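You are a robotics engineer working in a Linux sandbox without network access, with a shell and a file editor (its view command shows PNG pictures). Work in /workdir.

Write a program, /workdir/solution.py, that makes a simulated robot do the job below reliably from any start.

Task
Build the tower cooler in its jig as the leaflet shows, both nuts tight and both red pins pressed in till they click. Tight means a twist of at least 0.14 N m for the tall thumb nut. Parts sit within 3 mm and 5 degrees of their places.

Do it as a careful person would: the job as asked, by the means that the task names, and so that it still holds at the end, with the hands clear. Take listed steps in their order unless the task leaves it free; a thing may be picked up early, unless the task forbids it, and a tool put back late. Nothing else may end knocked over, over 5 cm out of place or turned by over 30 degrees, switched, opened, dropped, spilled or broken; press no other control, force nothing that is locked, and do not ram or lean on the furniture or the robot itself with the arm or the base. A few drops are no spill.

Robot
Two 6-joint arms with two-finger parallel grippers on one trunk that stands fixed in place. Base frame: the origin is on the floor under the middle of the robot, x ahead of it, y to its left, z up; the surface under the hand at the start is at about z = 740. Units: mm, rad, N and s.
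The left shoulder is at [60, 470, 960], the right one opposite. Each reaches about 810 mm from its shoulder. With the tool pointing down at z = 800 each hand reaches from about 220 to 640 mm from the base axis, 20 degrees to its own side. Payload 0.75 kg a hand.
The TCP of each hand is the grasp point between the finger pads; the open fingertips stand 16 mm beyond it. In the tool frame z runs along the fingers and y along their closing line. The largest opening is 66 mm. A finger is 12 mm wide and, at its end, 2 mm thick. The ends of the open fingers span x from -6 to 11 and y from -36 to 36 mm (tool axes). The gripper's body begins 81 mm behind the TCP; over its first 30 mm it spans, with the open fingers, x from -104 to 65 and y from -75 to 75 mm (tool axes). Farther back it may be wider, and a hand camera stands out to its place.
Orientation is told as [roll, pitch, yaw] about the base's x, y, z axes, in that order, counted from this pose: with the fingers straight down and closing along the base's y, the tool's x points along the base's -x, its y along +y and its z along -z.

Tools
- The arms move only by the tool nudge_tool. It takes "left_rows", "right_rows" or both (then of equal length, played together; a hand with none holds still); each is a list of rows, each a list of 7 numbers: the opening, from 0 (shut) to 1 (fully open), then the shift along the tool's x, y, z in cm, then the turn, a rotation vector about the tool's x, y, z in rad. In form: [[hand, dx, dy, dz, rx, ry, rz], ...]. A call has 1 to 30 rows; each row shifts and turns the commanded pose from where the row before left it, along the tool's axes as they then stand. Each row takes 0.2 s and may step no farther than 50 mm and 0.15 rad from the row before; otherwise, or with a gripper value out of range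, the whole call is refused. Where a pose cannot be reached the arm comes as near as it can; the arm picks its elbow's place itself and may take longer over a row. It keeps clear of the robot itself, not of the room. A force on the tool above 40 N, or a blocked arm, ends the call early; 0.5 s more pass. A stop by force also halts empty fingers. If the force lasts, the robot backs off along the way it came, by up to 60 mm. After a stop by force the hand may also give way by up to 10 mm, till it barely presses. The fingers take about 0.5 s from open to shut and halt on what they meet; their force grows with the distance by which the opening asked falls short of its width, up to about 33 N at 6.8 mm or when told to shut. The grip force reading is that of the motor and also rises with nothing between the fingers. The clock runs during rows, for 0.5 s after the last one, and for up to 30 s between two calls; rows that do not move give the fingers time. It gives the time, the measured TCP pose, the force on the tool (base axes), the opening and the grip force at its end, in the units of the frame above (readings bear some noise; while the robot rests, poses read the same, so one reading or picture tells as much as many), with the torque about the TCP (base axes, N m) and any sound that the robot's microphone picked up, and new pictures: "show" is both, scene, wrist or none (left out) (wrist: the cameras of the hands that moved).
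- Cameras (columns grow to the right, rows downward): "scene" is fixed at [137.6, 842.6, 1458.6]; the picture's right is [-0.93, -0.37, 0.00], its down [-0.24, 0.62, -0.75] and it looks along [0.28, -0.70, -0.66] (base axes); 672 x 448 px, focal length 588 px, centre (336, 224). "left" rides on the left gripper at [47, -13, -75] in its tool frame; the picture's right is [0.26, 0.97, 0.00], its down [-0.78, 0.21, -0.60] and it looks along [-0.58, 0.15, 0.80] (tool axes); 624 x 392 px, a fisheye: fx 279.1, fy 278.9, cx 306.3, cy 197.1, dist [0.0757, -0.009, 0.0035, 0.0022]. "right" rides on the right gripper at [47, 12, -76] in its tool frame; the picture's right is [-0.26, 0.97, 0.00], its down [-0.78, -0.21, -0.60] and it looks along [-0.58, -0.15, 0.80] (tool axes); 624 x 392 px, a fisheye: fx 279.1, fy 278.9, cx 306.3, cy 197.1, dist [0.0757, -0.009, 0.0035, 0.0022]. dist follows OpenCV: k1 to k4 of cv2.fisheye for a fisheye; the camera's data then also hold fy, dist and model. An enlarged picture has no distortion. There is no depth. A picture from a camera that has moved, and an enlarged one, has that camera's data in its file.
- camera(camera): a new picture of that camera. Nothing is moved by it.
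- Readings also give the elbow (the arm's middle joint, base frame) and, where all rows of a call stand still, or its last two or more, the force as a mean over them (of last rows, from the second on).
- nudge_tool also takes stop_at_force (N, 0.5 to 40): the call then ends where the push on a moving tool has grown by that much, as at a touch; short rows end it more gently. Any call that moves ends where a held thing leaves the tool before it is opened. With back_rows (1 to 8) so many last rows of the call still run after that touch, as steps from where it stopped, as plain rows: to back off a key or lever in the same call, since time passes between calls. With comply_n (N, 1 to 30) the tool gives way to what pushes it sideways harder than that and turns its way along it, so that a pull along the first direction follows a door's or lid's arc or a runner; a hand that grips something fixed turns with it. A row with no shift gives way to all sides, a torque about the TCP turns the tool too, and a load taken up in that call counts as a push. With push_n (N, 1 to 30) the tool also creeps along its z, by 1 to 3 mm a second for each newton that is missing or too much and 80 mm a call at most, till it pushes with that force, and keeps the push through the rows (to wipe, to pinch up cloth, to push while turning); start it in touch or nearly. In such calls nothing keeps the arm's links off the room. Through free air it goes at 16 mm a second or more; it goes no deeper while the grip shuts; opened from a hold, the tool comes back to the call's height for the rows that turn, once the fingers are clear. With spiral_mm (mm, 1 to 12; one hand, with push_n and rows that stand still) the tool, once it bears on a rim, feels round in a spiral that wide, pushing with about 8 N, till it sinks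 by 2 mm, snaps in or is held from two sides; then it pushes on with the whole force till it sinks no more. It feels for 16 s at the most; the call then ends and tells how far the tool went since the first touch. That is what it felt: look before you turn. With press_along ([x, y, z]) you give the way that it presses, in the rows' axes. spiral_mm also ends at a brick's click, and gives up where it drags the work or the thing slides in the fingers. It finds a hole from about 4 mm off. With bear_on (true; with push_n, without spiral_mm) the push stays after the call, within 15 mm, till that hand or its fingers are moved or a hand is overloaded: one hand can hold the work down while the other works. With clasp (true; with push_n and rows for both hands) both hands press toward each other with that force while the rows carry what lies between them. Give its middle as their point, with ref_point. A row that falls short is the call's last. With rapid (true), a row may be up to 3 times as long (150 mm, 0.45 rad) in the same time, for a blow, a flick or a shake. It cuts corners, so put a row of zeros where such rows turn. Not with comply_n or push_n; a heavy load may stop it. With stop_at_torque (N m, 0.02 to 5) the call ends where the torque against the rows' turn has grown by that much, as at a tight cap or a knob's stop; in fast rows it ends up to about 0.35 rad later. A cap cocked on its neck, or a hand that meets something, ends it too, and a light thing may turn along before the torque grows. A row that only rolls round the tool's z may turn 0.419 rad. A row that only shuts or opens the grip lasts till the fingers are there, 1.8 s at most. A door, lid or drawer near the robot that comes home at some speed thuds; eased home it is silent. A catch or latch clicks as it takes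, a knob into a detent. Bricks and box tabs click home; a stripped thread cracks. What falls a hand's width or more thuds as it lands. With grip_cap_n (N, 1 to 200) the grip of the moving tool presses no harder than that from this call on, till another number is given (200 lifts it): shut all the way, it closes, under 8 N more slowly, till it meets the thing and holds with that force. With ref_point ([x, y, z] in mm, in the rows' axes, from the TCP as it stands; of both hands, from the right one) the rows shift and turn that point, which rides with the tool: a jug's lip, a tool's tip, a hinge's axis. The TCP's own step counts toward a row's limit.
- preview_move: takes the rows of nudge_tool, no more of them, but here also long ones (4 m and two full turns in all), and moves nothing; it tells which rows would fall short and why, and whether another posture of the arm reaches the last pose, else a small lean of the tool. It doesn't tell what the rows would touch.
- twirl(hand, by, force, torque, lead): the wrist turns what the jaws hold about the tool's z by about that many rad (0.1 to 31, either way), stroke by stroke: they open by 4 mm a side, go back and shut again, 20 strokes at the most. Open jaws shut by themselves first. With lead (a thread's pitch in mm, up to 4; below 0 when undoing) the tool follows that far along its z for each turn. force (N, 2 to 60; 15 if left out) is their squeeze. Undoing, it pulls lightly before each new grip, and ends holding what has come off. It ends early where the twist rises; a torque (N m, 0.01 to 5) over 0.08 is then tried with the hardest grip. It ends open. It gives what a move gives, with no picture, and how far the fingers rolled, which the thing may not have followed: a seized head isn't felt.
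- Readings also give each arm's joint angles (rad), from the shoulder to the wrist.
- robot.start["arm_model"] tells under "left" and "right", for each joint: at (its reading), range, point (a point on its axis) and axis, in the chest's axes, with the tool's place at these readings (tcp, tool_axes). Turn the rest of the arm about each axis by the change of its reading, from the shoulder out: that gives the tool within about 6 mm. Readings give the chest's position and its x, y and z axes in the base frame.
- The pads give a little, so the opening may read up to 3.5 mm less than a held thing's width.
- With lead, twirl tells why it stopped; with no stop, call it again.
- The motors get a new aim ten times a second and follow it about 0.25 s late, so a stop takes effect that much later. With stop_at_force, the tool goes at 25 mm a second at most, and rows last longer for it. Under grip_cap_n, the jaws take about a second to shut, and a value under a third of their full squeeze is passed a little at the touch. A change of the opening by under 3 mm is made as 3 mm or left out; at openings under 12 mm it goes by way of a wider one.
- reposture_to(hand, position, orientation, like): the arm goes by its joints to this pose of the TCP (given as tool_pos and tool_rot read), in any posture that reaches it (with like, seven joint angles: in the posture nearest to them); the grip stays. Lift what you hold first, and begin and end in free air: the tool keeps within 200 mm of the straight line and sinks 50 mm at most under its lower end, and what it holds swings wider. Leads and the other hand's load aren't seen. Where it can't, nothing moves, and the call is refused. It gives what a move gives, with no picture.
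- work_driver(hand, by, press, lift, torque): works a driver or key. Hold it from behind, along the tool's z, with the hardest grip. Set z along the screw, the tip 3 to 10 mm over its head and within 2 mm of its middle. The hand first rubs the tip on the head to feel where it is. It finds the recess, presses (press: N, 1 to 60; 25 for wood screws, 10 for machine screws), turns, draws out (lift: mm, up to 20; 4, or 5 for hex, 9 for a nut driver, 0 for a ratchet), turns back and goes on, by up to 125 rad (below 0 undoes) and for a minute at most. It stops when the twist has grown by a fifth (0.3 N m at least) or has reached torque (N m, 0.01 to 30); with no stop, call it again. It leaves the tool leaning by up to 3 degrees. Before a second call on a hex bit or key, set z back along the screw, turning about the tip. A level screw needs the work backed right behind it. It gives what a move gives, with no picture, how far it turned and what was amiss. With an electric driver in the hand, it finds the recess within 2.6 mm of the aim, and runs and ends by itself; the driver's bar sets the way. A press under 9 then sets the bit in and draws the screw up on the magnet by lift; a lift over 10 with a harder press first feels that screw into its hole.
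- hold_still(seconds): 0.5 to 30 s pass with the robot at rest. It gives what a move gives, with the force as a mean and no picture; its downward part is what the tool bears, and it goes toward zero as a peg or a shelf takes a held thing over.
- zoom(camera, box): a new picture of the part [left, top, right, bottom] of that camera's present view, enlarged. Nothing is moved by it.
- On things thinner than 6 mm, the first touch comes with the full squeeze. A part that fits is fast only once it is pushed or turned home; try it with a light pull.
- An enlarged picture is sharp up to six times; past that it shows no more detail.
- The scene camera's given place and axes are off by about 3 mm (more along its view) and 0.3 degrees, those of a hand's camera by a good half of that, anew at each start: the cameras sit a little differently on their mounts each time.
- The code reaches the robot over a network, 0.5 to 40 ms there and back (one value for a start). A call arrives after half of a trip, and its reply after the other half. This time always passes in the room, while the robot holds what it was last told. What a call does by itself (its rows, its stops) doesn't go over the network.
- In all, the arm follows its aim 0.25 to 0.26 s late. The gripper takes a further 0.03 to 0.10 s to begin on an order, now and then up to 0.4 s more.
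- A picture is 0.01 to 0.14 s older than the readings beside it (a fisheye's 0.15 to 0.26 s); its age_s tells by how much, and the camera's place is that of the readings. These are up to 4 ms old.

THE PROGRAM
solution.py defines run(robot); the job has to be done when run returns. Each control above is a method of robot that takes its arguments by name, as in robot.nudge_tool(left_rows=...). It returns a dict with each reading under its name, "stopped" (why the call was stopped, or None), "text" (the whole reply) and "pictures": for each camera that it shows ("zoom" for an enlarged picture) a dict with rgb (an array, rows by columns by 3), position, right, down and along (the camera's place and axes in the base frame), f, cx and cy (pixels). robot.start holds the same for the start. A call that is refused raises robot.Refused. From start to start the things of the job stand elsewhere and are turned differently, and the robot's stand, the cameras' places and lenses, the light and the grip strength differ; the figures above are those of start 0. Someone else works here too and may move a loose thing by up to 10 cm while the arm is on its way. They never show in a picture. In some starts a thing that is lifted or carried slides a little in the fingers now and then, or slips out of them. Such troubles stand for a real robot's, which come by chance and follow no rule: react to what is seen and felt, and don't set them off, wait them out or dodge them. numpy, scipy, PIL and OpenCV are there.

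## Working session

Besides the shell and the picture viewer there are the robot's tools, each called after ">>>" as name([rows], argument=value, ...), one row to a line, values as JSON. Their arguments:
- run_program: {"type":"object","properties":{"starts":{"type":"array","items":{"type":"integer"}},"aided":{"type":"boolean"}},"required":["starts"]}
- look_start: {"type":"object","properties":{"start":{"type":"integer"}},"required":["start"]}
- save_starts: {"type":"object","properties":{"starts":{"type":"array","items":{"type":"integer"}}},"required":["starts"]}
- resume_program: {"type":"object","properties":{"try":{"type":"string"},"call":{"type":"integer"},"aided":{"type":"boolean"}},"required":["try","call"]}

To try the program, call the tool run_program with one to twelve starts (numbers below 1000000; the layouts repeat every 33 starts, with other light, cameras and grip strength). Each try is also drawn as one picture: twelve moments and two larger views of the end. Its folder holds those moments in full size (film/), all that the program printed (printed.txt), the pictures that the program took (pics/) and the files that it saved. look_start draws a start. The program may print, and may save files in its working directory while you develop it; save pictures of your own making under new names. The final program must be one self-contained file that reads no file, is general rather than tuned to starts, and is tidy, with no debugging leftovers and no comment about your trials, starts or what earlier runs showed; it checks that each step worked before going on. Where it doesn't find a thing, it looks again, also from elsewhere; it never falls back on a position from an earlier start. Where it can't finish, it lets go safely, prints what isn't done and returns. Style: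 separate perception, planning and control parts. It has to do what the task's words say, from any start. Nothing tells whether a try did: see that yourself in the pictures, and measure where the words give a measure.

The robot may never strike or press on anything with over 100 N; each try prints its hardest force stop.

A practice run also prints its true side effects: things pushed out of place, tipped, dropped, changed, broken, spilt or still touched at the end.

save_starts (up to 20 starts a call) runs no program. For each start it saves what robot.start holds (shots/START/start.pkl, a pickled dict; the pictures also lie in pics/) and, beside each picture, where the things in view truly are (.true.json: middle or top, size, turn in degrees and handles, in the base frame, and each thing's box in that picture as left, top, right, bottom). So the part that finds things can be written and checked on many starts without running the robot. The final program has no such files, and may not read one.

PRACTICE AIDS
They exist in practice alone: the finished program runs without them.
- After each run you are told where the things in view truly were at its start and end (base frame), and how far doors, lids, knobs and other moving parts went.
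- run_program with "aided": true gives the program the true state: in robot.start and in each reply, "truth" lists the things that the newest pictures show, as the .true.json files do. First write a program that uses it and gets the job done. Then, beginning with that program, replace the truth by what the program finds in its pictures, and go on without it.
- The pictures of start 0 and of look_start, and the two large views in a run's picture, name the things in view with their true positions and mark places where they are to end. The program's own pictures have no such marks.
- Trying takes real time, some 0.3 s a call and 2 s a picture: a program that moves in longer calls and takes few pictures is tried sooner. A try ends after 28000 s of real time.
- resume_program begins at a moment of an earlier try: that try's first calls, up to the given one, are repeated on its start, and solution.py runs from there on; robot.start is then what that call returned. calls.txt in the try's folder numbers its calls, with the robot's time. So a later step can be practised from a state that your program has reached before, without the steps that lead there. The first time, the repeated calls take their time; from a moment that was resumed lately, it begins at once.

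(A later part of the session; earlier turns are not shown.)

View /workdir/runs/023_start7/film.png

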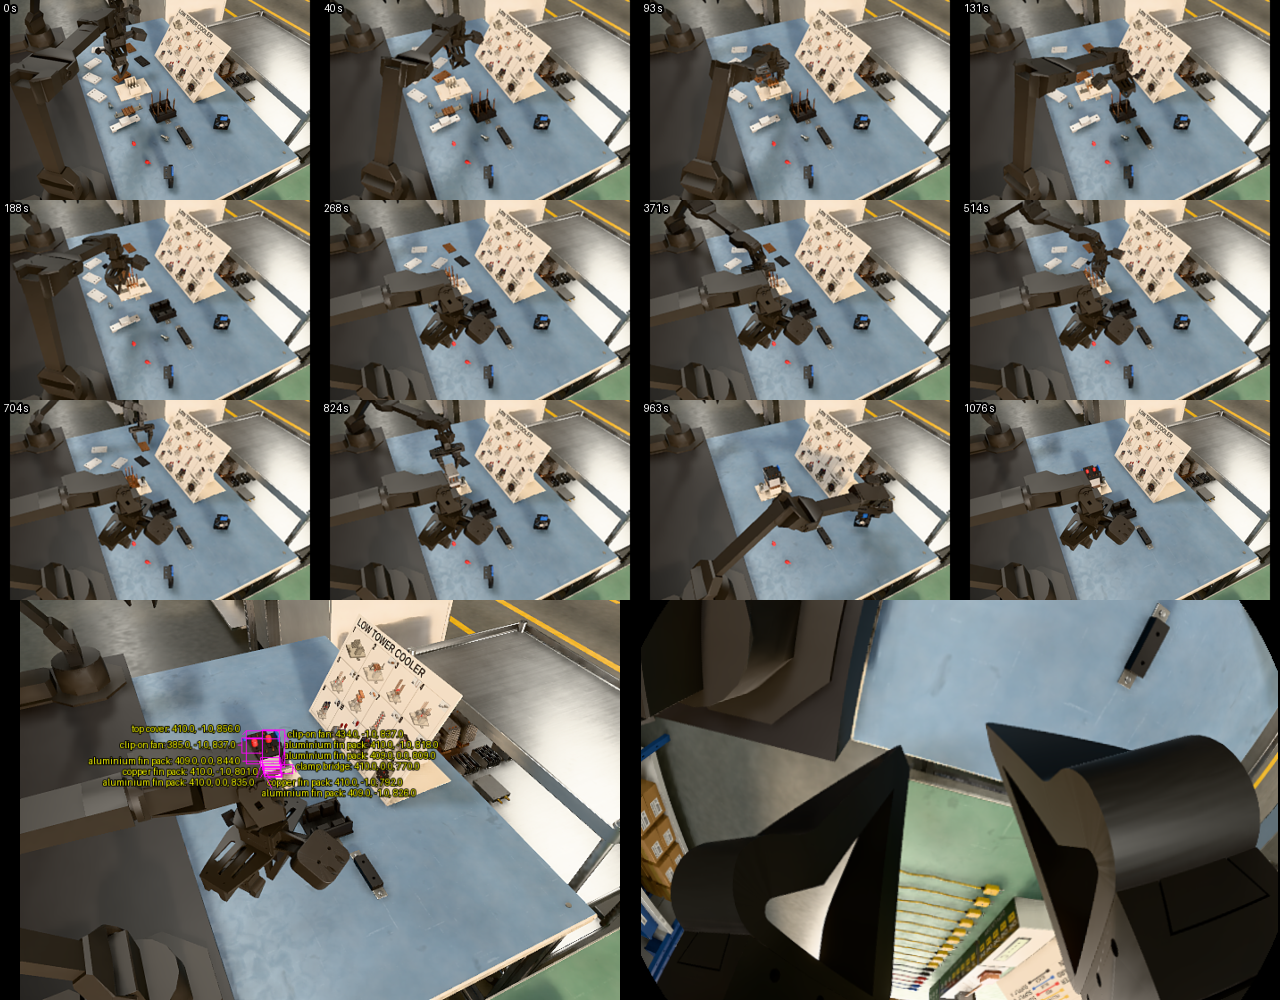

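>>> run_program(starts=[0,1,2,4,8,9,10,16,17,5])

```text
start 0: the program ran to its end; ended at 1295 s after 983 calls; force stops 0; side effects: none; picture: runs/024_start0/film.png
truly, at the start (base frame, mm): grooved base middle [383.0, -172.0, 755.0], turned -176.0 degrees; u-shaped heat pipe middle [493.0, -150.0, 799.0], turned -90.0 degrees; u-shaped heat pipe middle [531.0, -150.0, 799.0], turned -90.0 degrees; u-shaped heat pipe middle [567.0, -150.0, 799.0], turned -90.0 degrees; clamp bridge middle [261.0, -152.0, 758.0], turned -10.0 degrees; copper fin pack middle [566.0, 206.0, 744.0], turned 126.0 degrees; copper fin pack middle [259.0, 125.0, 744.0], turned 76.0 degrees; aluminium fin pack middle [462.0, 443.0, 744.0], turned -86.0 degrees; aluminium fin pack middle [363.0, 168.0, 744.0], turned -95.0 degrees; aluminium fin pack middle [299.0, 341.0, 744.0], turned -177.0 degrees; aluminium fin pack middle [425.0, 283.0, 744.0], turned 57.0 degrees; aluminium fin pack middle [712.0, 322.0, 744.0], turned 103.0 degrees; top cover middle [553.0, 376.0, 748.0], turned -88.0 degrees; clip-on fan middle [383.0, -408.0, 781.0], turned -33.0 degrees; clip-on fan middle [571.0, -43.0, 781.0], turned 170.0 degrees; tall thumb nut middle [406.0, -51.0, 751.0], turned -26.0 degrees
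truly, at the end (base frame, mm): grooved base middle [460.0, 50.0, 763.0], turned -90.0 degrees; u-shaped heat pipe middle [476.0, 50.0, 811.0], turned -90.0 degrees; u-shaped heat pipe middle [444.0, 50.0, 811.0], turned -90.0 degrees; u-shaped heat pipe middle [460.0, 50.0, 811.0], turned -90.0 degrees; clamp bridge middle [460.0, 50.0, 770.0], turned -90.0 degrees; copper fin pack middle [460.0, 49.0, 792.0], turned 90.0 degrees; copper fin pack middle [460.0, 50.0, 801.0], turned 90.0 degrees; aluminium fin pack middle [460.0, 50.0, 835.0], turned 90.0 degrees; aluminium fin pack middle [460.0, 49.0, 809.0], turned 90.0 degrees; aluminium fin pack middle [460.0, 49.0, 818.0], turned -90.0 degrees; aluminium fin pack middle [460.0, 50.0, 826.0], turned 90.0 degrees; aluminium fin pack middle [459.0, 50.0, 844.0], turned 90.0 degrees; top cover middle [459.0, 50.0, 856.0], turned -90.0 degrees; clip-on fan middle [484.0, 49.0, 837.0], turned 90.0 degrees; clip-on fan middle [435.0, 49.0, 837.0], turned -90.0 degrees; tall thumb nut middle [404.0, 50.0, 784.0], turned 143.0 degrees
the thumb nut is not where it was; trying again
the thumb nut is not where it was; trying again
the cover slipped out of the left hand; trying again
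the cover slipped out of the left hand; trying again
the cover slipped out of the left hand; trying again

start 1: the program ran to its end; ended at 1179 s after 948 calls; force stops 0; side effects: none; picture: runs/024_start1/film.png
truly, at the start (base frame, mm): grooved base middle [289.0, -195.0, 755.0], turned -3.0 degrees; u-shaped heat pipe middle [493.0, -300.0, 799.0], turned -90.0 degrees; u-shaped heat pipe middle [531.0, -300.0, 799.0], turned -90.0 degrees; u-shaped heat pipe middle [567.0, -300.0, 799.0], turned -90.0 degrees; clamp bridge middle [315.0, -365.0, 758.0], turned 145.0 degrees; copper fin pack middle [438.0, 250.0, 744.0], turned -63.0 degrees; copper fin pack middle [349.0, 41.0, 744.0], turned 127.0 degrees; aluminium fin pack middle [321.0, 248.0, 744.0], turned 11.0 degrees; aluminium fin pack middle [650.0, 197.0, 744.0], turned 143.0 degrees; aluminium fin pack middle [583.0, 29.0, 744.0], turned 38.0 degrees; aluminium fin pack middle [480.0, 78.0, 744.0], turned 78.0 degrees; aluminium fin pack middle [617.0, -100.0, 744.0], turned 99.0 degrees; top cover middle [593.0, 351.0, 748.0], turned -63.0 degrees; clip-on fan middle [466.0, -579.0, 781.0], turned 67.0 degrees; clip-on fan middle [695.0, -503.0, 781.0], turned -107.0 degrees; tall thumb nut middle [403.0, -221.0, 751.0], turned -96.0 degrees
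truly, at the end (base frame, mm): grooved base middle [460.0, -100.0, 763.0], turned -90.0 degrees; u-shaped heat pipe middle [444.0, -100.0, 811.0], turned 90.0 degrees; u-shaped heat pipe middle [460.0, -100.0, 811.0], turned 90.0 degrees; u-shaped heat pipe middle [476.0, -100.0, 811.0], turned -90.0 degrees; clamp bridge middle [460.0, -100.0, 770.0], turned 89.0 degrees; copper fin pack middle [460.0, -100.0, 801.0], turned -90.0 degrees; copper fin pack middle [460.0, -100.0, 792.0], turned 90.0 degrees; aluminium fin pack middle [460.0, -100.0, 818.0], turned 90.0 degrees; aluminium fin pack middle [460.0, -100.0, 835.0], turned 90.0 degrees; aluminium fin pack middle [460.0, -100.0, 809.0], turned -90.0 degrees; aluminium fin pack middle [460.0, -100.0, 826.0], turned 90.0 degrees; aluminium fin pack middle [460.0, -100.0, 844.0], turned 90.0 degrees; top cover middle [460.0, -100.0, 856.0], turned -89.0 degrees; clip-on fan middle [484.0, -100.0, 837.0], turned 90.0 degrees; clip-on fan middle [435.0, -101.0, 837.0], turned -90.0 degrees; tall thumb nut middle [516.0, -100.0, 784.0], turned 39.0 degrees
the bridge is not where it was; trying again
the thumb nut is not where it was; trying again
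the thumb nut is not where it was; trying again
the fan is not where it was; trying again
the fan does not sit in its place; trying again

start 2: the program ran to its end; ended at 1615 s after 1410 calls; force stops 0; side effects: none; picture: runs/024_start2/film.png
truly, at the start (base frame, mm): grooved base middle [338.0, -171.0, 755.0], turned -3.0 degrees; u-shaped heat pipe middle [493.0, -250.0, 799.0], turned -90.0 degrees; u-shaped heat pipe middle [531.0, -250.0, 799.0], turned -90.0 degrees; u-shaped heat pipe middle [567.0, -250.0, 799.0], turned -90.0 degrees; clamp bridge middle [390.0, -284.0, 758.0], turned -89.0 degrees; copper fin pack middle [485.0, 380.0, 744.0], turned 174.0 degrees; copper fin pack middle [299.0, 70.0, 744.0], turned -83.0 degrees; aluminium fin pack middle [336.0, 239.0, 744.0], turned 143.0 degrees; aluminium fin pack middle [301.0, -30.0, 744.0], turned -173.0 degrees; aluminium fin pack middle [482.0, 263.0, 744.0], turned 35.0 degrees; aluminium fin pack middle [378.0, 123.0, 744.0], turned 99.0 degrees; aluminium fin pack middle [610.0, -46.0, 744.0], turned -104.0 degrees; top cover middle [599.0, 92.0, 748.0], turned -35.0 degrees; clip-on fan middle [430.0, -360.0, 781.0], turned -5.0 degrees; clip-on fan middle [752.0, -409.0, 781.0], turned 141.0 degrees; tall thumb nut middle [317.0, -433.0, 751.0], turned -31.0 degrees
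truly, at the end (base frame, mm): grooved base middle [460.0, -50.0, 763.0], turned -90.0 degrees; u-shaped heat pipe middle [476.0, -50.0, 811.0], turned 90.0 degrees; u-shaped heat pipe middle [444.0, -50.0, 811.0], turned -90.0 degrees; u-shaped heat pipe middle [460.0, -50.0, 811.0], turned -90.0 degrees; clamp bridge middle [460.0, -50.0, 770.0], turned 90.0 degrees; copper fin pack middle [460.0, -50.0, 801.0], turned -90.0 degrees; copper fin pack middle [460.0, -49.0, 792.0], turned -90.0 degrees; aluminium fin pack middle [460.0, -50.0, 818.0], turned -90.0 degrees; aluminium fin pack middle [460.0, -49.0, 809.0], turned 90.0 degrees; aluminium fin pack middle [460.0, -50.0, 826.0], turned 90.0 degrees; aluminium fin pack middle [459.0, -50.0, 835.0], turned 90.0 degrees; aluminium fin pack middle [460.0, -50.0, 844.0], turned -90.0 degrees; top cover middle [460.0, -50.0, 856.0], turned -90.0 degrees; clip-on fan middle [484.0, -50.0, 837.0], turned 90.0 degrees; clip-on fan middle [436.0, -50.0, 837.0], turned -90.0 degrees; tall thumb nut middle [516.0, -50.0, 784.0], turned -170.0 degrees
the thumb nut is not where it was; trying again
the right arm was stopped: out of reach; trying again
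the right arm was stopped: out of reach; trying again
the thumb nut would not go into its seat; trying again
the nut has not become tight; trying again
the nut has not become tight; trying again
the pin has not clicked; trying again

start 4: the program ran to its end; ended at 1146 s after 906 calls; force stops 0; side effects: none; picture: runs/024_start4/film.png
truly, at the start (base frame, mm): grooved base middle [296.0, -24.0, 755.0], turned -116.0 degrees; u-shaped heat pipe middle [493.0, -300.0, 799.0], turned -90.0 degrees; u-shaped heat pipe middle [531.0, -300.0, 799.0], turned -90.0 degrees; u-shaped heat pipe middle [567.0, -300.0, 799.0], turned -90.0 degrees; clamp bridge middle [442.0, -453.0, 758.0], turned 10.0 degrees; copper fin pack middle [481.0, 276.0, 744.0], turned 154.0 degrees; copper fin pack middle [284.0, 115.0, 744.0], turned -78.0 degrees; aluminium fin pack middle [381.0, 136.0, 744.0], turned 97.0 degrees; aluminium fin pack middle [505.0, 169.0, 744.0], turned -80.0 degrees; aluminium fin pack middle [347.0, 328.0, 744.0], turned -93.0 degrees; aluminium fin pack middle [328.0, -167.0, 744.0], turned -161.0 degrees; aluminium fin pack middle [553.0, 53.0, 744.0], turned 167.0 degrees; top cover middle [666.0, 289.0, 748.0], turned -36.0 degrees; clip-on fan middle [373.0, -275.0, 781.0], turned -39.0 degrees; clip-on fan middle [683.0, -487.0, 781.0], turned -165.0 degrees; tall thumb nut middle [372.0, -401.0, 751.0], turned -131.0 degrees
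truly, at the end (base frame, mm): grooved base middle [460.0, -100.0, 763.0], turned -90.0 degrees; u-shaped heat pipe middle [444.0, -100.0, 811.0], turned 90.0 degrees; u-shaped heat pipe middle [460.0, -100.0, 811.0], turned 90.0 degrees; u-shaped heat pipe middle [476.0, -100.0, 811.0], turned -90.0 degrees; clamp bridge middle [460.0, -100.0, 770.0], turned 90.0 degrees; copper fin pack middle [460.0, -100.0, 801.0], turned -90.0 degrees; copper fin pack middle [460.0, -100.0, 792.0], turned -90.0 degrees; aluminium fin pack middle [460.0, -100.0, 818.0], turned 90.0 degrees; aluminium fin pack middle [460.0, -100.0, 844.0], turned -90.0 degrees; aluminium fin pack middle [460.0, -100.0, 826.0], turned 90.0 degrees; aluminium fin pack middle [460.0, -100.0, 809.0], turned 90.0 degrees; aluminium fin pack middle [460.0, -100.0, 835.0], turned 90.0 degrees; top cover middle [460.0, -100.0, 856.0], turned -90.0 degrees; clip-on fan middle [484.0, -100.0, 837.0], turned 90.0 degrees; clip-on fan middle [435.0, -101.0, 837.0], turned -90.0 degrees; tall thumb nut middle [404.0, -100.0, 784.0], turned 110.0 degrees
the thumb nut is not where it was; trying again
the fingers have missed the nut; trying again
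the copper pack is not where it was; trying again

start 8: the program ran to its end; ended at 23 s after 10 calls; force stops 0; side effects: none; picture: runs/024_start8/film.png
truly, at the start (base frame, mm): grooved base middle [428.0, -306.0, 755.0], turned 55.0 degrees; u-shaped heat pipe middle [543.0, -350.0, 799.0], turned -90.0 degrees; u-shaped heat pipe middle [581.0, -350.0, 799.0], turned -90.0 degrees; u-shaped heat pipe middle [617.0, -350.0, 799.0], turned -90.0 degrees; clamp bridge middle [322.0, -191.0, 758.0], turned -180.0 degrees; copper fin pack middle [677.0, -117.0, 744.0], turned -87.0 degrees; copper fin pack middle [356.0, -52.0, 744.0], turned -73.0 degrees; aluminium fin pack middle [318.0, 155.0, 744.0], turned 96.0 degrees; aluminium fin pack middle [457.0, 278.0, 744.0], turned 32.0 degrees; aluminium fin pack middle [410.0, 147.0, 744.0], turned -75.0 degrees; aluminium fin pack middle [509.0, 143.0, 744.0], turned 82.0 degrees; aluminium fin pack middle [543.0, 11.0, 744.0], turned 91.0 degrees; top cover middle [625.0, 110.0, 748.0], turned 101.0 degrees; clip-on fan middle [385.0, -416.0, 781.0], turned 3.0 degrees; clip-on fan middle [396.0, -598.0, 781.0], turned 47.0 degrees; tall thumb nut middle [475.0, -29.0, 751.0], turned -126.0 degrees
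truly, at the end (base frame, mm): grooved base middle [428.0, -306.0, 755.0], turned 55.0 degrees; u-shaped heat pipe middle [543.0, -350.0, 799.0], turned -90.0 degrees; u-shaped heat pipe middle [581.0, -350.0, 799.0], turned -90.0 degrees; u-shaped heat pipe middle [617.0, -350.0, 799.0], turned -90.0 degrees; clamp bridge middle [322.0, -191.0, 758.0], turned -180.0 degrees; copper fin pack middle [677.0, -117.0, 744.0], turned -87.0 degrees; copper fin pack middle [356.0, -52.0, 744.0], turned -73.0 degrees; aluminium fin pack middle [318.0, 155.0, 744.0], turned 96.0 degrees; aluminium fin pack middle [457.0, 278.0, 744.0], turned 32.0 degrees; aluminium fin pack middle [410.0, 147.0, 744.0], turned -75.0 degrees; aluminium fin pack middle [509.0, 143.0, 744.0], turned 82.0 degrees; aluminium fin pack middle [543.0, 11.0, 744.0], turned 91.0 degrees; top cover middle [625.0, 110.0, 748.0], turned 101.0 degrees; clip-on fan middle [385.0, -416.0, 781.0], turned 3.0 degrees; clip-on fan middle [396.0, -598.0, 781.0], turned 47.0 degrees; tall thumb nut middle [475.0, -29.0, 751.0], turned -126.0 degrees
Stuck('the left camera could not be calibrated') at step 0

start 9: the program ran to its end; ended at 1269 s after 1017 calls; force stops 0; side effects: none; picture: runs/024_start9/film.png
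truly, at the start (base frame, mm): grooved base middle [297.0, -179.0, 755.0], turned -60.0 degrees; u-shaped heat pipe middle [443.0, -250.0, 799.0], turned -90.0 degrees; u-shaped heat pipe middle [481.0, -250.0, 799.0], turned -90.0 degrees; u-shaped heat pipe middle [517.0, -250.0, 799.0], turned -90.0 degrees; clamp bridge middle [404.0, -391.0, 758.0], turned 52.0 degrees; copper fin pack middle [587.0, 220.0, 744.0], turned 112.0 degrees; copper fin pack middle [335.0, 85.0, 744.0], turned 133.0 degrees; aluminium fin pack middle [234.0, 323.0, 744.0], turned -7.0 degrees; aluminium fin pack middle [233.0, 237.0, 744.0], turned 179.0 degrees; aluminium fin pack middle [456.0, 375.0, 744.0], turned -98.0 degrees; aluminium fin pack middle [379.0, 210.0, 744.0], turned -69.0 degrees; aluminium fin pack middle [521.0, 59.0, 744.0], turned -16.0 degrees; top cover middle [482.0, 193.0, 748.0], turned 78.0 degrees; clip-on fan middle [663.0, -456.0, 781.0], turned -141.0 degrees; clip-on fan middle [580.0, -442.0, 781.0], turned -107.0 degrees; tall thumb nut middle [232.0, -8.0, 751.0], turned 87.0 degrees
truly, at the end (base frame, mm): grooved base middle [410.0, -50.0, 763.0], turned -90.0 degrees; u-shaped heat pipe middle [425.0, -50.0, 811.0], turned 90.0 degrees; u-shaped heat pipe middle [393.0, -50.0, 811.0], turned 90.0 degrees; u-shaped heat pipe middle [409.0, -50.0, 811.0], turned 90.0 degrees; clamp bridge middle [410.0, -50.0, 770.0], turned -90.0 degrees; copper fin pack middle [410.0, -50.0, 792.0], turned 90.0 degrees; copper fin pack middle [410.0, -50.0, 801.0], turned 90.0 degrees; aluminium fin pack middle [409.0, -50.0, 818.0], turned 90.0 degrees; aluminium fin pack middle [409.0, -50.0, 826.0], turned -90.0 degrees; aluminium fin pack middle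 [409.0, -50.0, 835.0], turned 90.0 degrees; aluminium fin pack middle [409.0, -50.0, 809.0], turned 90.0 degrees; aluminium fin pack middle [409.0, -51.0, 844.0], turned -90.0 degrees; top cover middle [408.0, -51.0, 856.0], turned -90.0 degrees; clip-on fan middle [384.0, -51.0, 837.0], turned -90.0 degrees; clip-on fan middle [433.0, -50.0, 837.0], turned 90.0 degrees; tall thumb nut middle [354.0, -50.0, 784.0], turned 174.0 degrees
the nut has not become tight; trying again
the copper pack is not where it was; trying again

start 10: the program ran to its end; ended at 1209 s after 970 calls; force stops 0; side effects: cooler pin0 is still touched; picture: runs/024_start10/film.png
truly, at the start (base frame, mm): grooved base middle [335.0, -121.0, 755.0], turned -169.0 degrees; u-shaped heat pipe middle [493.0, -200.0, 799.0], turned -90.0 degrees; u-shaped heat pipe middle [531.0, -200.0, 799.0], turned -90.0 degrees; u-shaped heat pipe middle [567.0, -200.0, 799.0], turned -90.0 degrees; clamp bridge middle [413.0, -287.0, 758.0], turned 165.0 degrees; copper fin pack middle [563.0, 140.0, 744.0], turned 96.0 degrees; copper fin pack middle [303.0, 220.0, 744.0], turned -179.0 degrees; aluminium fin pack middle [346.0, 418.0, 744.0], turned 177.0 degrees; aluminium fin pack middle [319.0, 99.0, 744.0], turned 129.0 degrees; aluminium fin pack middle [484.0, 336.0, 744.0], turned -63.0 degrees; aluminium fin pack middle [557.0, -94.0, 744.0], turned -169.0 degrees; aluminium fin pack middle [436.0, 173.0, 744.0], turned 148.0 degrees; top cover middle [616.0, 385.0, 748.0], turned 77.0 degrees; clip-on fan middle [317.0, -481.0, 781.0], turned 70.0 degrees; clip-on fan middle [625.0, -303.0, 781.0], turned -37.0 degrees; tall thumb nut middle [319.0, -225.0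, 751.0], turned -25.0 degrees
truly, at the end (base frame, mm): grooved base middle [460.0, 0.0, 763.0], turned 90.0 degrees; u-shaped heat pipe middle [443.0, 0.0, 811.0], turned -90.0 degrees; clamp bridge middle [460.0, 0.0, 770.0], turned 90.0 degrees; copper fin pack middle [460.0, 1.0, 801.0], turned 90.0 degrees; copper fin pack middle [460.0, 1.0, 792.0], turned -90.0 degrees; aluminium fin pack middle [459.0, 1.0, 809.0], turned -90.0 degrees; aluminium fin pack middle [459.0, 1.0, 818.0], turned -90.0 degrees; aluminium fin pack middle [459.0, 1.0, 826.0], turned 90.0 degrees; aluminium fin pack middle [458.0, 0.0, 844.0], turned -90.0 degrees; aluminium fin pack middle [459.0, 1.0, 835.0], turned 90.0 degrees; top cover middle [459.0, 0.0, 856.0], turned -90.0 degrees; clip-on fan middle [435.0, 0.0, 837.0], turned -90.0 degrees; clip-on fan middle [483.0, 0.0, 837.0], turned 90.0 degrees; tall thumb nut middle [516.0, 0.0, 790.0], turned 80.0 degrees; tall thumb nut middle [404.0, 0.0, 784.0], turned -1.0 degrees; push pin middle [382.0, -55.0, 993.0], turned -88.0 degrees
the red pin does not sit in its place; trying again
the red pin does not sit in its place; trying again
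the red pin would not go into its seat; trying again
the red pin cannot be put down as it is held; trying again
the red pin cannot be put down as it is held; trying again
the red pin cannot be put down as it is held; trying again
the red pin cannot be put down as it is held; trying again
the red pin cannot be put down as it is held; trying again
Stuck('the red pin cannot be put down as it is held') at step 18
the red pin cannot be put down as it is held

start 16: the program ran to its end; ended at 1705 s after 1135 calls; force stops 0; side effects: none; picture: runs/024_start16/film.png
truly, at the start (base frame, mm): grooved base middle [377.0, -148.0, 755.0], turned -25.0 degrees; u-shaped heat pipe middle [543.0, -200.0, 799.0], turned -90.0 degrees; u-shaped heat pipe middle [581.0, -200.0, 799.0], turned -90.0 degrees; u-shaped heat pipe middle [617.0, -200.0, 799.0], turned -90.0 degrees; clamp bridge middle [406.0, 19.0, 758.0], turned -3.0 degrees; copper fin pack middle [596.0, 316.0, 744.0], turned 86.0 degrees; copper fin pack middle [341.0, 206.0, 744.0], turned -164.0 degrees; aluminium fin pack middle [342.0, 52.0, 744.0], turned 96.0 degrees; aluminium fin pack middle [620.0, 120.0, 744.0], turned 105.0 degrees; aluminium fin pack middle [699.0, 381.0, 744.0], turned 161.0 degrees; aluminium fin pack middle [528.0, 192.0, 744.0], turned -94.0 degrees; aluminium fin pack middle [443.0, 191.0, 744.0], turned 74.0 degrees; top cover middle [407.0, 360.0, 748.0], turned -179.0 degrees; clip-on fan middle [459.0, -280.0, 781.0], turned 115.0 degrees; clip-on fan middle [475.0, -376.0, 781.0], turned -47.0 degrees; tall thumb nut middle [361.0, -511.0, 751.0], turned -17.0 degrees
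truly, at the end (base frame, mm): grooved base middle [510.0, 0.0, 763.0], turned -90.0 degrees; u-shaped heat pipe middle [526.0, 0.0, 811.0], turned -90.0 degrees; u-shaped heat pipe middle [494.0, 0.0, 811.0], turned -90.0 degrees; u-shaped heat pipe middle [510.0, 0.0, 811.0], turned -90.0 degrees; clamp bridge middle [510.0, 0.0, 770.0], turned 91.0 degrees; copper fin pack middle [510.0, 0.0, 801.0], turned 90.0 degrees; copper fin pack middle [510.0, 0.0, 792.0], turned -90.0 degrees; aluminium fin pack middle [511.0, 0.0, 835.0], turned 90.0 degrees; aluminium fin pack middle [511.0, 0.0, 844.0], turned 90.0 degrees; aluminium fin pack middle [511.0, 0.0, 826.0], turned 90.0 degrees; aluminium fin pack middle [511.0, 0.0, 818.0], turned -90.0 degrees; aluminium fin pack middle [510.0, 0.0, 809.0], turned -90.0 degrees; top cover middle [511.0, 0.0, 856.0], turned -90.0 degrees; clip-on fan middle [535.0, 0.0, 837.0], turned 90.0 degrees; clip-on fan middle [486.0, -1.0, 838.0], turned -90.0 degrees; tall thumb nut middle [454.0, 0.0, 784.0], turned 143.0 degrees
the base cannot be seated as it is held; trying again
the bridge is not where it was; trying again
the thumb nut is not where it was; trying again
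the thumb nut is not where it was; trying again
the aluminium pack slipped out of the left hand; trying again
the cover slipped out of the left hand; trying again
the pin has not clicked; trying again
the pin has not clicked; trying again
the pin has not clicked; trying again
the pin has not clicked; trying again
the pin has not clicked; trying again
the red pin does not sit in its place; trying again
the pin has not clicked; trying again
the pin has not clicked; trying again
Stuck('the pin has not clicked') at step 17

start 17: the program ran to its end; ended at 1201 s after 927 calls; force stops 0; side effects: none; picture: runs/024_start17/film.png
truly, at the start (base frame, mm): grooved base middle [448.0, -198.0, 755.0], turned 113.0 degrees; u-shaped heat pipe middle [493.0, -50.0, 799.0], turned -90.0 degrees; u-shaped heat pipe middle [531.0, -50.0, 799.0], turned -90.0 degrees; u-shaped heat pipe middle [567.0, -50.0, 799.0], turned -90.0 degrees; clamp bridge middle [329.0, 4.0, 758.0], turned -46.0 degrees; copper fin pack middle [485.0, 414.0, 744.0], turned 59.0 degrees; copper fin pack middle [315.0, 299.0, 744.0], turned 176.0 degrees; aluminium fin pack middle [367.0, 577.0, 744.0], turned -59.0 degrees; aluminium fin pack middle [300.0, 118.0, 744.0], turned -165.0 degrees; aluminium fin pack middle [340.0, 438.0, 744.0], turned 96.0 degrees; aluminium fin pack middle [720.0, 407.0, 744.0], turned 37.0 degrees; aluminium fin pack middle [617.0, 206.0, 744.0], turned -137.0 degrees; top cover middle [463.0, 304.0, 748.0], turned 156.0 degrees; clip-on fan middle [412.0, -94.0, 781.0], turned 2.0 degrees; clip-on fan middle [402.0, -357.0, 781.0], turned -130.0 degrees; tall thumb nut middle [322.0, -335.0, 751.0], turned 82.0 degrees
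truly, at the end (base frame, mm): grooved base middle [460.0, 150.0, 763.0], turned -91.0 degrees; u-shaped heat pipe middle [477.0, 150.0, 811.0], turned -90.0 degrees; u-shaped heat pipe middle [461.0, 150.0, 811.0], turned -90.0 degrees; u-shaped heat pipe middle [445.0, 150.0, 811.0], turned -90.0 degrees; clamp bridge middle [460.0, 149.0, 770.0], turned -91.0 degrees; copper fin pack middle [461.0, 150.0, 792.0], turned 90.0 degrees; copper fin pack middle [461.0, 150.0, 801.0], turned 90.0 degrees; aluminium fin pack middle [461.0, 150.0, 809.0], turned 90.0 degrees; aluminium fin pack middle [461.0, 150.0, 818.0], turned 90.0 degrees; aluminium fin pack middle [461.0, 150.0, 826.0], turned -90.0 degrees; aluminium fin pack middle [461.0, 150.0, 835.0], turned -90.0 degrees; aluminium fin pack middle [461.0, 150.0, 844.0], turned 90.0 degrees; top cover middle [462.0, 150.0, 856.0], turned -90.0 degrees; clip-on fan middle [486.0, 149.0, 837.0], turned 90.0 degrees; clip-on fan middle [437.0, 150.0, 837.0], turned -90.0 degrees; tall thumb nut middle [404.0, 150.0, 784.0], turned 174.0 degrees
the fan is not where it was; trying again

start 5: the program ran to its end; ended at 1101 s after 901 calls; force stops 0; side effects: none; picture: runs/024_start5/film.png
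truly, at the start (base frame, mm): grooved base middle [349.0, -86.0, 755.0], turned 50.0 degrees; u-shaped heat pipe middle [493.0, -200.0, 799.0], turned -90.0 degrees; u-shaped heat pipe middle [531.0, -200.0, 799.0], turned -90.0 degrees; u-shaped heat pipe middle [567.0, -200.0, 799.0], turned -90.0 degrees; clamp bridge middle [312.0, -321.0, 758.0], turned 6.0 degrees; copper fin pack middle [598.0, 189.0, 744.0], turned 24.0 degrees; copper fin pack middle [480.0, 232.0, 744.0], turned -128.0 degrees; aluminium fin pack middle [335.0, 430.0, 744.0], turned 130.0 degrees; aluminium fin pack middle [321.0, 63.0, 744.0], turned -88.0 degrees; aluminium fin pack middle [483.0, 366.0, 744.0], turned -55.0 degrees; aluminium fin pack middle [670.0, 343.0, 744.0], turned -61.0 degrees; aluminium fin pack middle [614.0, -21.0, 744.0], turned 138.0 degrees; top cover middle [425.0, 132.0, 748.0], turned 171.0 degrees; clip-on fan middle [487.0, -115.0, 781.0], turned -112.0 degrees; clip-on fan middle [606.0, -384.0, 781.0], turned 136.0 degrees; tall thumb nut middle [504.0, -521.0, 751.0], turned -137.0 degrees
truly, at the end (base frame, mm): grooved base middle [460.0, 0.0, 763.0], turned 90.0 degrees; u-shaped heat pipe middle [444.0, 0.0, 811.0], turned -90.0 degrees; u-shaped heat pipe middle [460.0, 0.0, 811.0], turned -90.0 degrees; u-shaped heat pipe middle [476.0, 0.0, 811.0], turned -90.0 degrees; clamp bridge middle [460.0, 0.0, 770.0], turned -91.0 degrees; copper fin pack middle [460.0, 1.0, 801.0], turned -90.0 degrees; copper fin pack middle [460.0, 1.0, 792.0], turned 90.0 degrees; aluminium fin pack middle [460.0, 0.0, 818.0], turned -90.0 degrees; aluminium fin pack middle [460.0, 1.0, 809.0], turned -90.0 degrees; aluminium fin pack middle [459.0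, 0.0, 826.0], turned 90.0 degrees; aluminium fin pack middle [459.0, 0.0, 835.0], turned -90.0 degrees; aluminium fin pack middle [459.0, 0.0, 844.0], turned 90.0 degrees; top cover middle [459.0, 0.0, 856.0], turned 90.0 degrees; clip-on fan middle [435.0, 1.0, 837.0], turned -90.0 degrees; clip-on fan middle [484.0, 1.0, 838.0], turned 90.0 degrees; tall thumb nut middle [404.0, 0.0, 784.0], turned 170.0 degrees
the fingers have missed the nut; trying again
the pin has not clicked; trying again
```

```bash
cd /workdir; cat dev/lg dev/wr; for s in 0 1 2 4 5 9 10 16 17; do echo "== $s"; grep "twists\|TROUBLE\|heard\|screw\|DRAG\|wiped\|RESCUE" runs/024_start$s/log.txt | cut -c1-200; done
```

```text
#!/bin/bash
# lg run start [from-regex] : short log
grep -v -e blob -e "so far" -e "joints allow" -e "times; it" /workdir/runs/$1_start$2/log.txt | sed 's/  */ /g' | cut -c1-200
#!/bin/bash
# wr run start : compact nut-turning log
/workdir/dev/lg $1 $2 | awk '/screw |stroke |TROUBLE|seated fit|CHECKPOINT [567] /{if(on||/screw |CHECKPOINT 5/){on=1; printf "\n%s\n",$0}} /CHECKPOINT 7 /{exit} /wrung/{printf "%s:%s%s/%s ", $4, ($5>6?"L":""), $6,$7 ($NF=="True"?"!":"")}' | grep -v '^$' | fold -w 220
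== 0
[220 267] screw left 160.0 0.08611483501287266
[298 417] twists [0.09 0.05 0.05 0.05 0.27 0.4 ]
[305 431] TROUBLE Misplaced('the thumb nut is not where it was')
[311 443] TROUBLE Misplaced('the thumb nut is not where it was')
[361 509] screw left 75.0 10.910209375917052
[480 702] twists [0.03 0.01 0.05 0.02 0.05 0.03 0.03 0.01 0.04 0.05 0.23 0.24]
[688 911] DRAG aluminium pack [714.87 315.9  744.21] left [-68.14  16.03   0.  ] 27.999999999999996
[699 927] wiped [-53.03  11.55   0.33] [-4.8  1.5  5.1]
[744 980] TROUBLE Mishap('the cover slipped out of the left hand')
[762 1011] TROUBLE Mishap('the cover slipped out of the left hand')
[780 1038] TROUBLE Mishap('the cover slipped out of the left hand')
[930 1224] EXTRA nudge_tool {'heard': 'snap'}
[978 1288] EXTRA nudge_tool {'heard': 'snap'}
== 1
[37 61] RESCUE aluminium pack [584.05  29.97 744.22] right [275. -45. 740.]
[191 233] TROUBLE Misplaced('the bridge is not where it was')
[249 293] screw right 160.0 0.2055709857288562
[316 420] twists [0.26 0.16 0.22 0.24]
[328 432] TROUBLE Misplaced('the thumb nut is not where it was')
[340 447] TROUBLE Misplaced('the thumb nut is not where it was')
[388 501] screw right 95.0 3.044155441712412
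[479 661] twists [0.27 0.16 0.16 0.2  0.08 0.13 0.23]
[686 872] DRAG aluminium pack [618.26 -98.91 744.21] right [-39.67 -45.02   0.  ] 24.000000000000004
[698 892] wiped [-28.92 -35.16   0.39] [-4.7 -2.8  1.5]
[794 994] TROUBLE Misplaced('the fan is not where it was')
[830 1041] TROUBLE Mishap('the fan does not sit in its place')
[882 1100] EXTRA nudge_tool {'heard': 'snap'}
[943 1172] EXTRA nudge_tool {'heard': 'snap'}
== 2
[198 245] TROUBLE Misplaced('the thumb nut is not where it was')
[211 267] TROUBLE Mishap('the right arm was stopped: out of reach')
[220 283] TROUBLE Mishap('the right arm was stopped: out of reach')
[249 316] screw right 160.0 0.18744548948115106
[308 443] twists [0.27 0.28]
[384 532] TROUBLE Mishap('the thumb nut would not go into its seat')
[437 590] screw right 70.0 10.936384823830277
[623 790] twists [0.1  0.12 0.13 0.09 0.07 0.09 0.09 0.1  0.09 0.08 0.11 0.08 0.08 0.1  0.11 0.13 0.07 0.1  0.12 0.1  0.15 0.07 0.1  0.09 0.08 0.11 0.07 0.1  0.09 0.1  0.08 0.08 0.1  0.09 0.13 0.09 0.
[625 792] TROUBLE Mishap('the nut has not become tight')
[628 794] screw right 70.0 10.925209119630347
[811 985] twists [0.12 0.1  0.09 0.06 0.1  0.1  0.08 0.11 0.1  0.1  0.1  0.09 0.09 0.11 0.12 0.1  0.13 0.1  0.12 0.12 0.1  0.12 0.11 0.09 0.13 0.1  0.11 0.08 0.14 0.08 0.1  0.1  0.1  0.12 0.09 0.07 0.
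[813 988] TROUBLE Mishap('the nut has not become tight')
[816 989] screw right 70.0 10.924445836253136
[953 1128] twists [0.13 0.1  0.1  0.09 0.09 0.08 0.1  0.1  0.11 0.08 0.08 0.09 0.07 0.1  0.11 0.11 0.1  0.1  0.1  0.13 0.14 0.11 0.09 0.09 0.11 0.12 0.1  0.16 0.27 0.21]
[1257 1442] DRAG fan [ 755.51 -401.96  780.72] right [-56.17 -21.1    0.  ] 36.0
[1268 1457] wiped [-52.15 -21.2  -30.5 ] [-3.3 -0.2  0.3]
[1338 1538] EXTRA nudge_tool {'heard': 'snap'}
[1391 1596] TROUBLE Mishap('the pin has not clicked')
[1405 1608] EXTRA nudge_tool {'heard': 'snap'}
== 4
[189 226] TROUBLE Misplaced('the thumb nut is not where it was')
[223 264] screw right 160.0 0.30736831175933566
[274 379] TROUBLE Mishap('the fingers have missed the nut')
[277 381] screw right 160.0 0.31033757157240555
[304 411] twists [0.2  0.24 0.24]
[351 456] screw right 95.0 2.9696540786061365
[424 598] twists [0.3  0.18 0.28]
[491 674] TROUBLE Misplaced('the copper pack is not where it was')
[838 1062] EXTRA nudge_tool {'heard': 'snap'}
[901 1141] EXTRA nudge_tool {'heard': 'snap'}
== 5
[216 242] screw right 160.0 0.2985979103900671
[267 362] TROUBLE Mishap('the fingers have missed the nut')
[270 363] screw right 160.0 0.30161100925527295
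[293 390] twists [0.28 0.27]
[297 392] DRAG thumb nut [ 516.43 -343.63  750.99] right [-15.21  25.86   0.  ] 0.0
[309 408] wiped [-11.93  27.73  -5.4 ] [-0.8  0.7  1.1]
[312 413] DRAG thumb nut [ 519.49 -339.51  751.  ] right [-28.86  -8.2    0.  ] 0.0
[323 428] wiped [-26.46  -7.13 -12.49] [-3.2 -0.5  1.1]
[326 433] DRAG thumb nut [ 517.55 -340.84  751.  ] right [-28.87  -8.15   0.  ] 0.0
[338 450] wiped [-27.08  -6.86 -11.66] [-3.3 -1.   0.6]
[385 525] screw right 25.0 20.14705302288417
[449 598] twists [0.15 0.12 0.18 0.09 0.15 0.2  0.17 0.14 0.15 0.2 ]
[659 826] DRAG aluminium pack [610.52 -25.19 744.22] left [-3.7 69.9  0. ] 44.0
[670 843] wiped [ 4.44 57.11 -3.77] [-2.9  2.3  6.4]
[673 850] DRAG aluminium pack [607.99  12.87 744.21] left [ 5.12 29.56  0.  ] 36.0
[686 869] wiped [ 9.23 17.57 -0.4 ] [-5.1  5.4  3.9]
[837 1030] EXTRA nudge_tool {'heard': 'snap'}
[884 1085] TROUBLE Mishap('the pin has not clicked')
[896 1094] EXTRA nudge_tool {'heard': 'snap'}
== 9
[239 311] screw right 160.0 0.16271064087941894
[307 442] twists [0.11 0.18 0.18 0.33 0.23]
[354 497] screw right 105.0 8.010816529857077
[557 752] twists [0.08 0.08 0.1  0.08 0.1  0.07 0.06 0.08 0.08 0.11 0.08 0.07 0.08 0.08 0.08 0.06 0.09 0.1  0.08 0.08 0.11 0.09 0.09 0.1  0.1  0.08 0.1  0.07 0.13 0.07 0.06 0.08 0.08 0.07 0.08 0.09 0.
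[559 754] TROUBLE Mishap('the nut has not become tight')
[564 759] screw right 105.0 8.025335779643562
[607 816] twists [0.08 0.18 0.16 0.22 0.24]
[624 836] TROUBLE Misplaced('the copper pack is not where it was')
[971 1218] EXTRA nudge_tool {'heard': 'snap'}
[1012 1262] EXTRA nudge_tool {'heard': 'snap'}
== 10
[243 316] screw right 165.0 1.1155831437304795
[326 475] twists [0.2  0.12 0.19 0.18 0.14 0.16 0.24]
[377 538] screw right 29.999999999999996 19.100034990447718
[425 597] twists [0.13 0.21 0.13 0.16 0.21 0.15]
[802 1024] EXTRA nudge_tool {'heard': 'snap'}
[856 1096] TROUBLE Mishap('the red pin does not sit in its place')
[899 1138] TROUBLE Mishap('the red pin does not sit in its place')
[952 1197] TROUBLE Mishap('the red pin would not go into its seat')
[955 1199] TROUBLE Mishap('the red pin cannot be put down as it is held')
[958 1201] TROUBLE Mishap('the red pin cannot be put down as it is held')
[961 1203] TROUBLE Mishap('the red pin cannot be put down as it is held')
[964 1205] TROUBLE Mishap('the red pin cannot be put down as it is held')
[967 1207] TROUBLE Mishap('the red pin cannot be put down as it is held')
== 16
[46 81] TROUBLE Mishap('the base cannot be seated as it is held')
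[192 230] TROUBLE Misplaced('the bridge is not where it was')
[256 310] screw left 165.0 9.085930529857864
[360 483] twists [0.1  0.07 0.06 0.1  0.09 0.07 0.06 0.04 0.06 0.06 0.33 0.31]
[364 485] DRAG thumb nut [ 672.86 -337.28  751.01] right [-26.68 -13.72   0.  ] 15.999999999999995
[377 533] wiped [-23.45 -14.28 -14.81] [-7.5 -1.7  1.9]
[382 543] DRAG thumb nut [ 671.29 -338.52  750.99] right [-22.25 -20.13   0.  ] 15.999999999999995
[394 585] wiped [-18.9  -19.69 -15.79] [-3.3 -1.   0.7]
[399 596] DRAG thumb nut [ 668.76 -343.19  751.01] right [-22.38 -19.98   0.  ] 15.999999999999995
[411 638] wiped [-17.81 -19.15  -9.06] [-5.7 -1.6  1.5]
[414 644] DRAG thumb nut [ 664.94 -354.42  751.  ] right [-22.7  -19.61   0.  ] 11.999999999999988
[426 689] wiped [-22.95 -20.01 -13.56] [-3.2 -1.3  1.4]
[429 694] DRAG thumb nut [ 655.98 -366.15  751.  ] right [-10.32 -28.17   0.  ] 11.999999999999988
[441 739] wiped [ -7.39 -27.78 -13.28] [-6.9 -1.5  1.1]
[444 744] DRAG thumb nut [ 656.78 -377.62  750.99] right [-17.72 -24.21   0.  ] 11.999999999999988
[456 788] wiped [-15.93 -23.88 -15.75] [-9.  -0.5  2.7]
[459 794] DRAG thumb nut [ 656.11 -382.29  751.  ] right [-11.06 -27.89   0.  ] 11.999999999999988
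[471 838] wiped [ -6.95 -28.45 -10.63] [-7.  -0.9  0.9]
[478 855] TROUBLE Misplaced('the thumb nut is not where it was')
[502 915] DRAG thumb nut [ 653.7  -403.53  751.  ] right [-27.93 -10.94   0.  ] 7.999999999999981
[504 949] TROUBLE Misplaced('the thumb nut is not where it was')
[510 960] DRAG thumb nut [ 654.88 -401.72  751.  ] right [-27.9  -11.02   0.  ] 11.999999999999988
[522 1002] wiped [-22.57 -13.42 -11.75] [-2.1  0.4  0.9]
[572 1084] screw left 25.0 26.11931643900353
[607 1125] twists [0.12 0.21 0.24 0.16 0.42]
[776 1299] TROUBLE Mishap('the aluminium pack slipped out of the left hand')
[855 1382] TROUBLE Mishap('the cover slipped out of the left hand')
[987 1540] TROUBLE Mishap('the pin has not clicked')
[1005 1556] TROUBLE Mishap('the pin has not clicked')
[1024 1574] TROUBLE Mishap('the pin has not clicked')
[1042 1595] TROUBLE Mishap('the pin has not clicked')
[1060 1612] TROUBLE Mishap('the pin has not clicked')
[1065 1618] TROUBLE Mishap('the red pin does not sit in its place')
[1114 1670] TROUBLE Mishap('the pin has not clicked')
[1134 1699] TROUBLE Mishap('the pin has not clicked')
== 17
[261 316] screw left 160.0 0.03132677281144276
[336 457] twists [0.25 0.14 0.15 0.21 0.18 0.22]
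[389 520] screw left 110.0 0.03338005217875413
[453 651] twists [0.22 0.25 0.24]
[724 934] TROUBLE Misplaced('the fan is not where it was')
[858 1112] EXTRA nudge_tool {'heard': 'snap'}
[922 1193] EXTRA nudge_tool {'heard': 'snap'}
```

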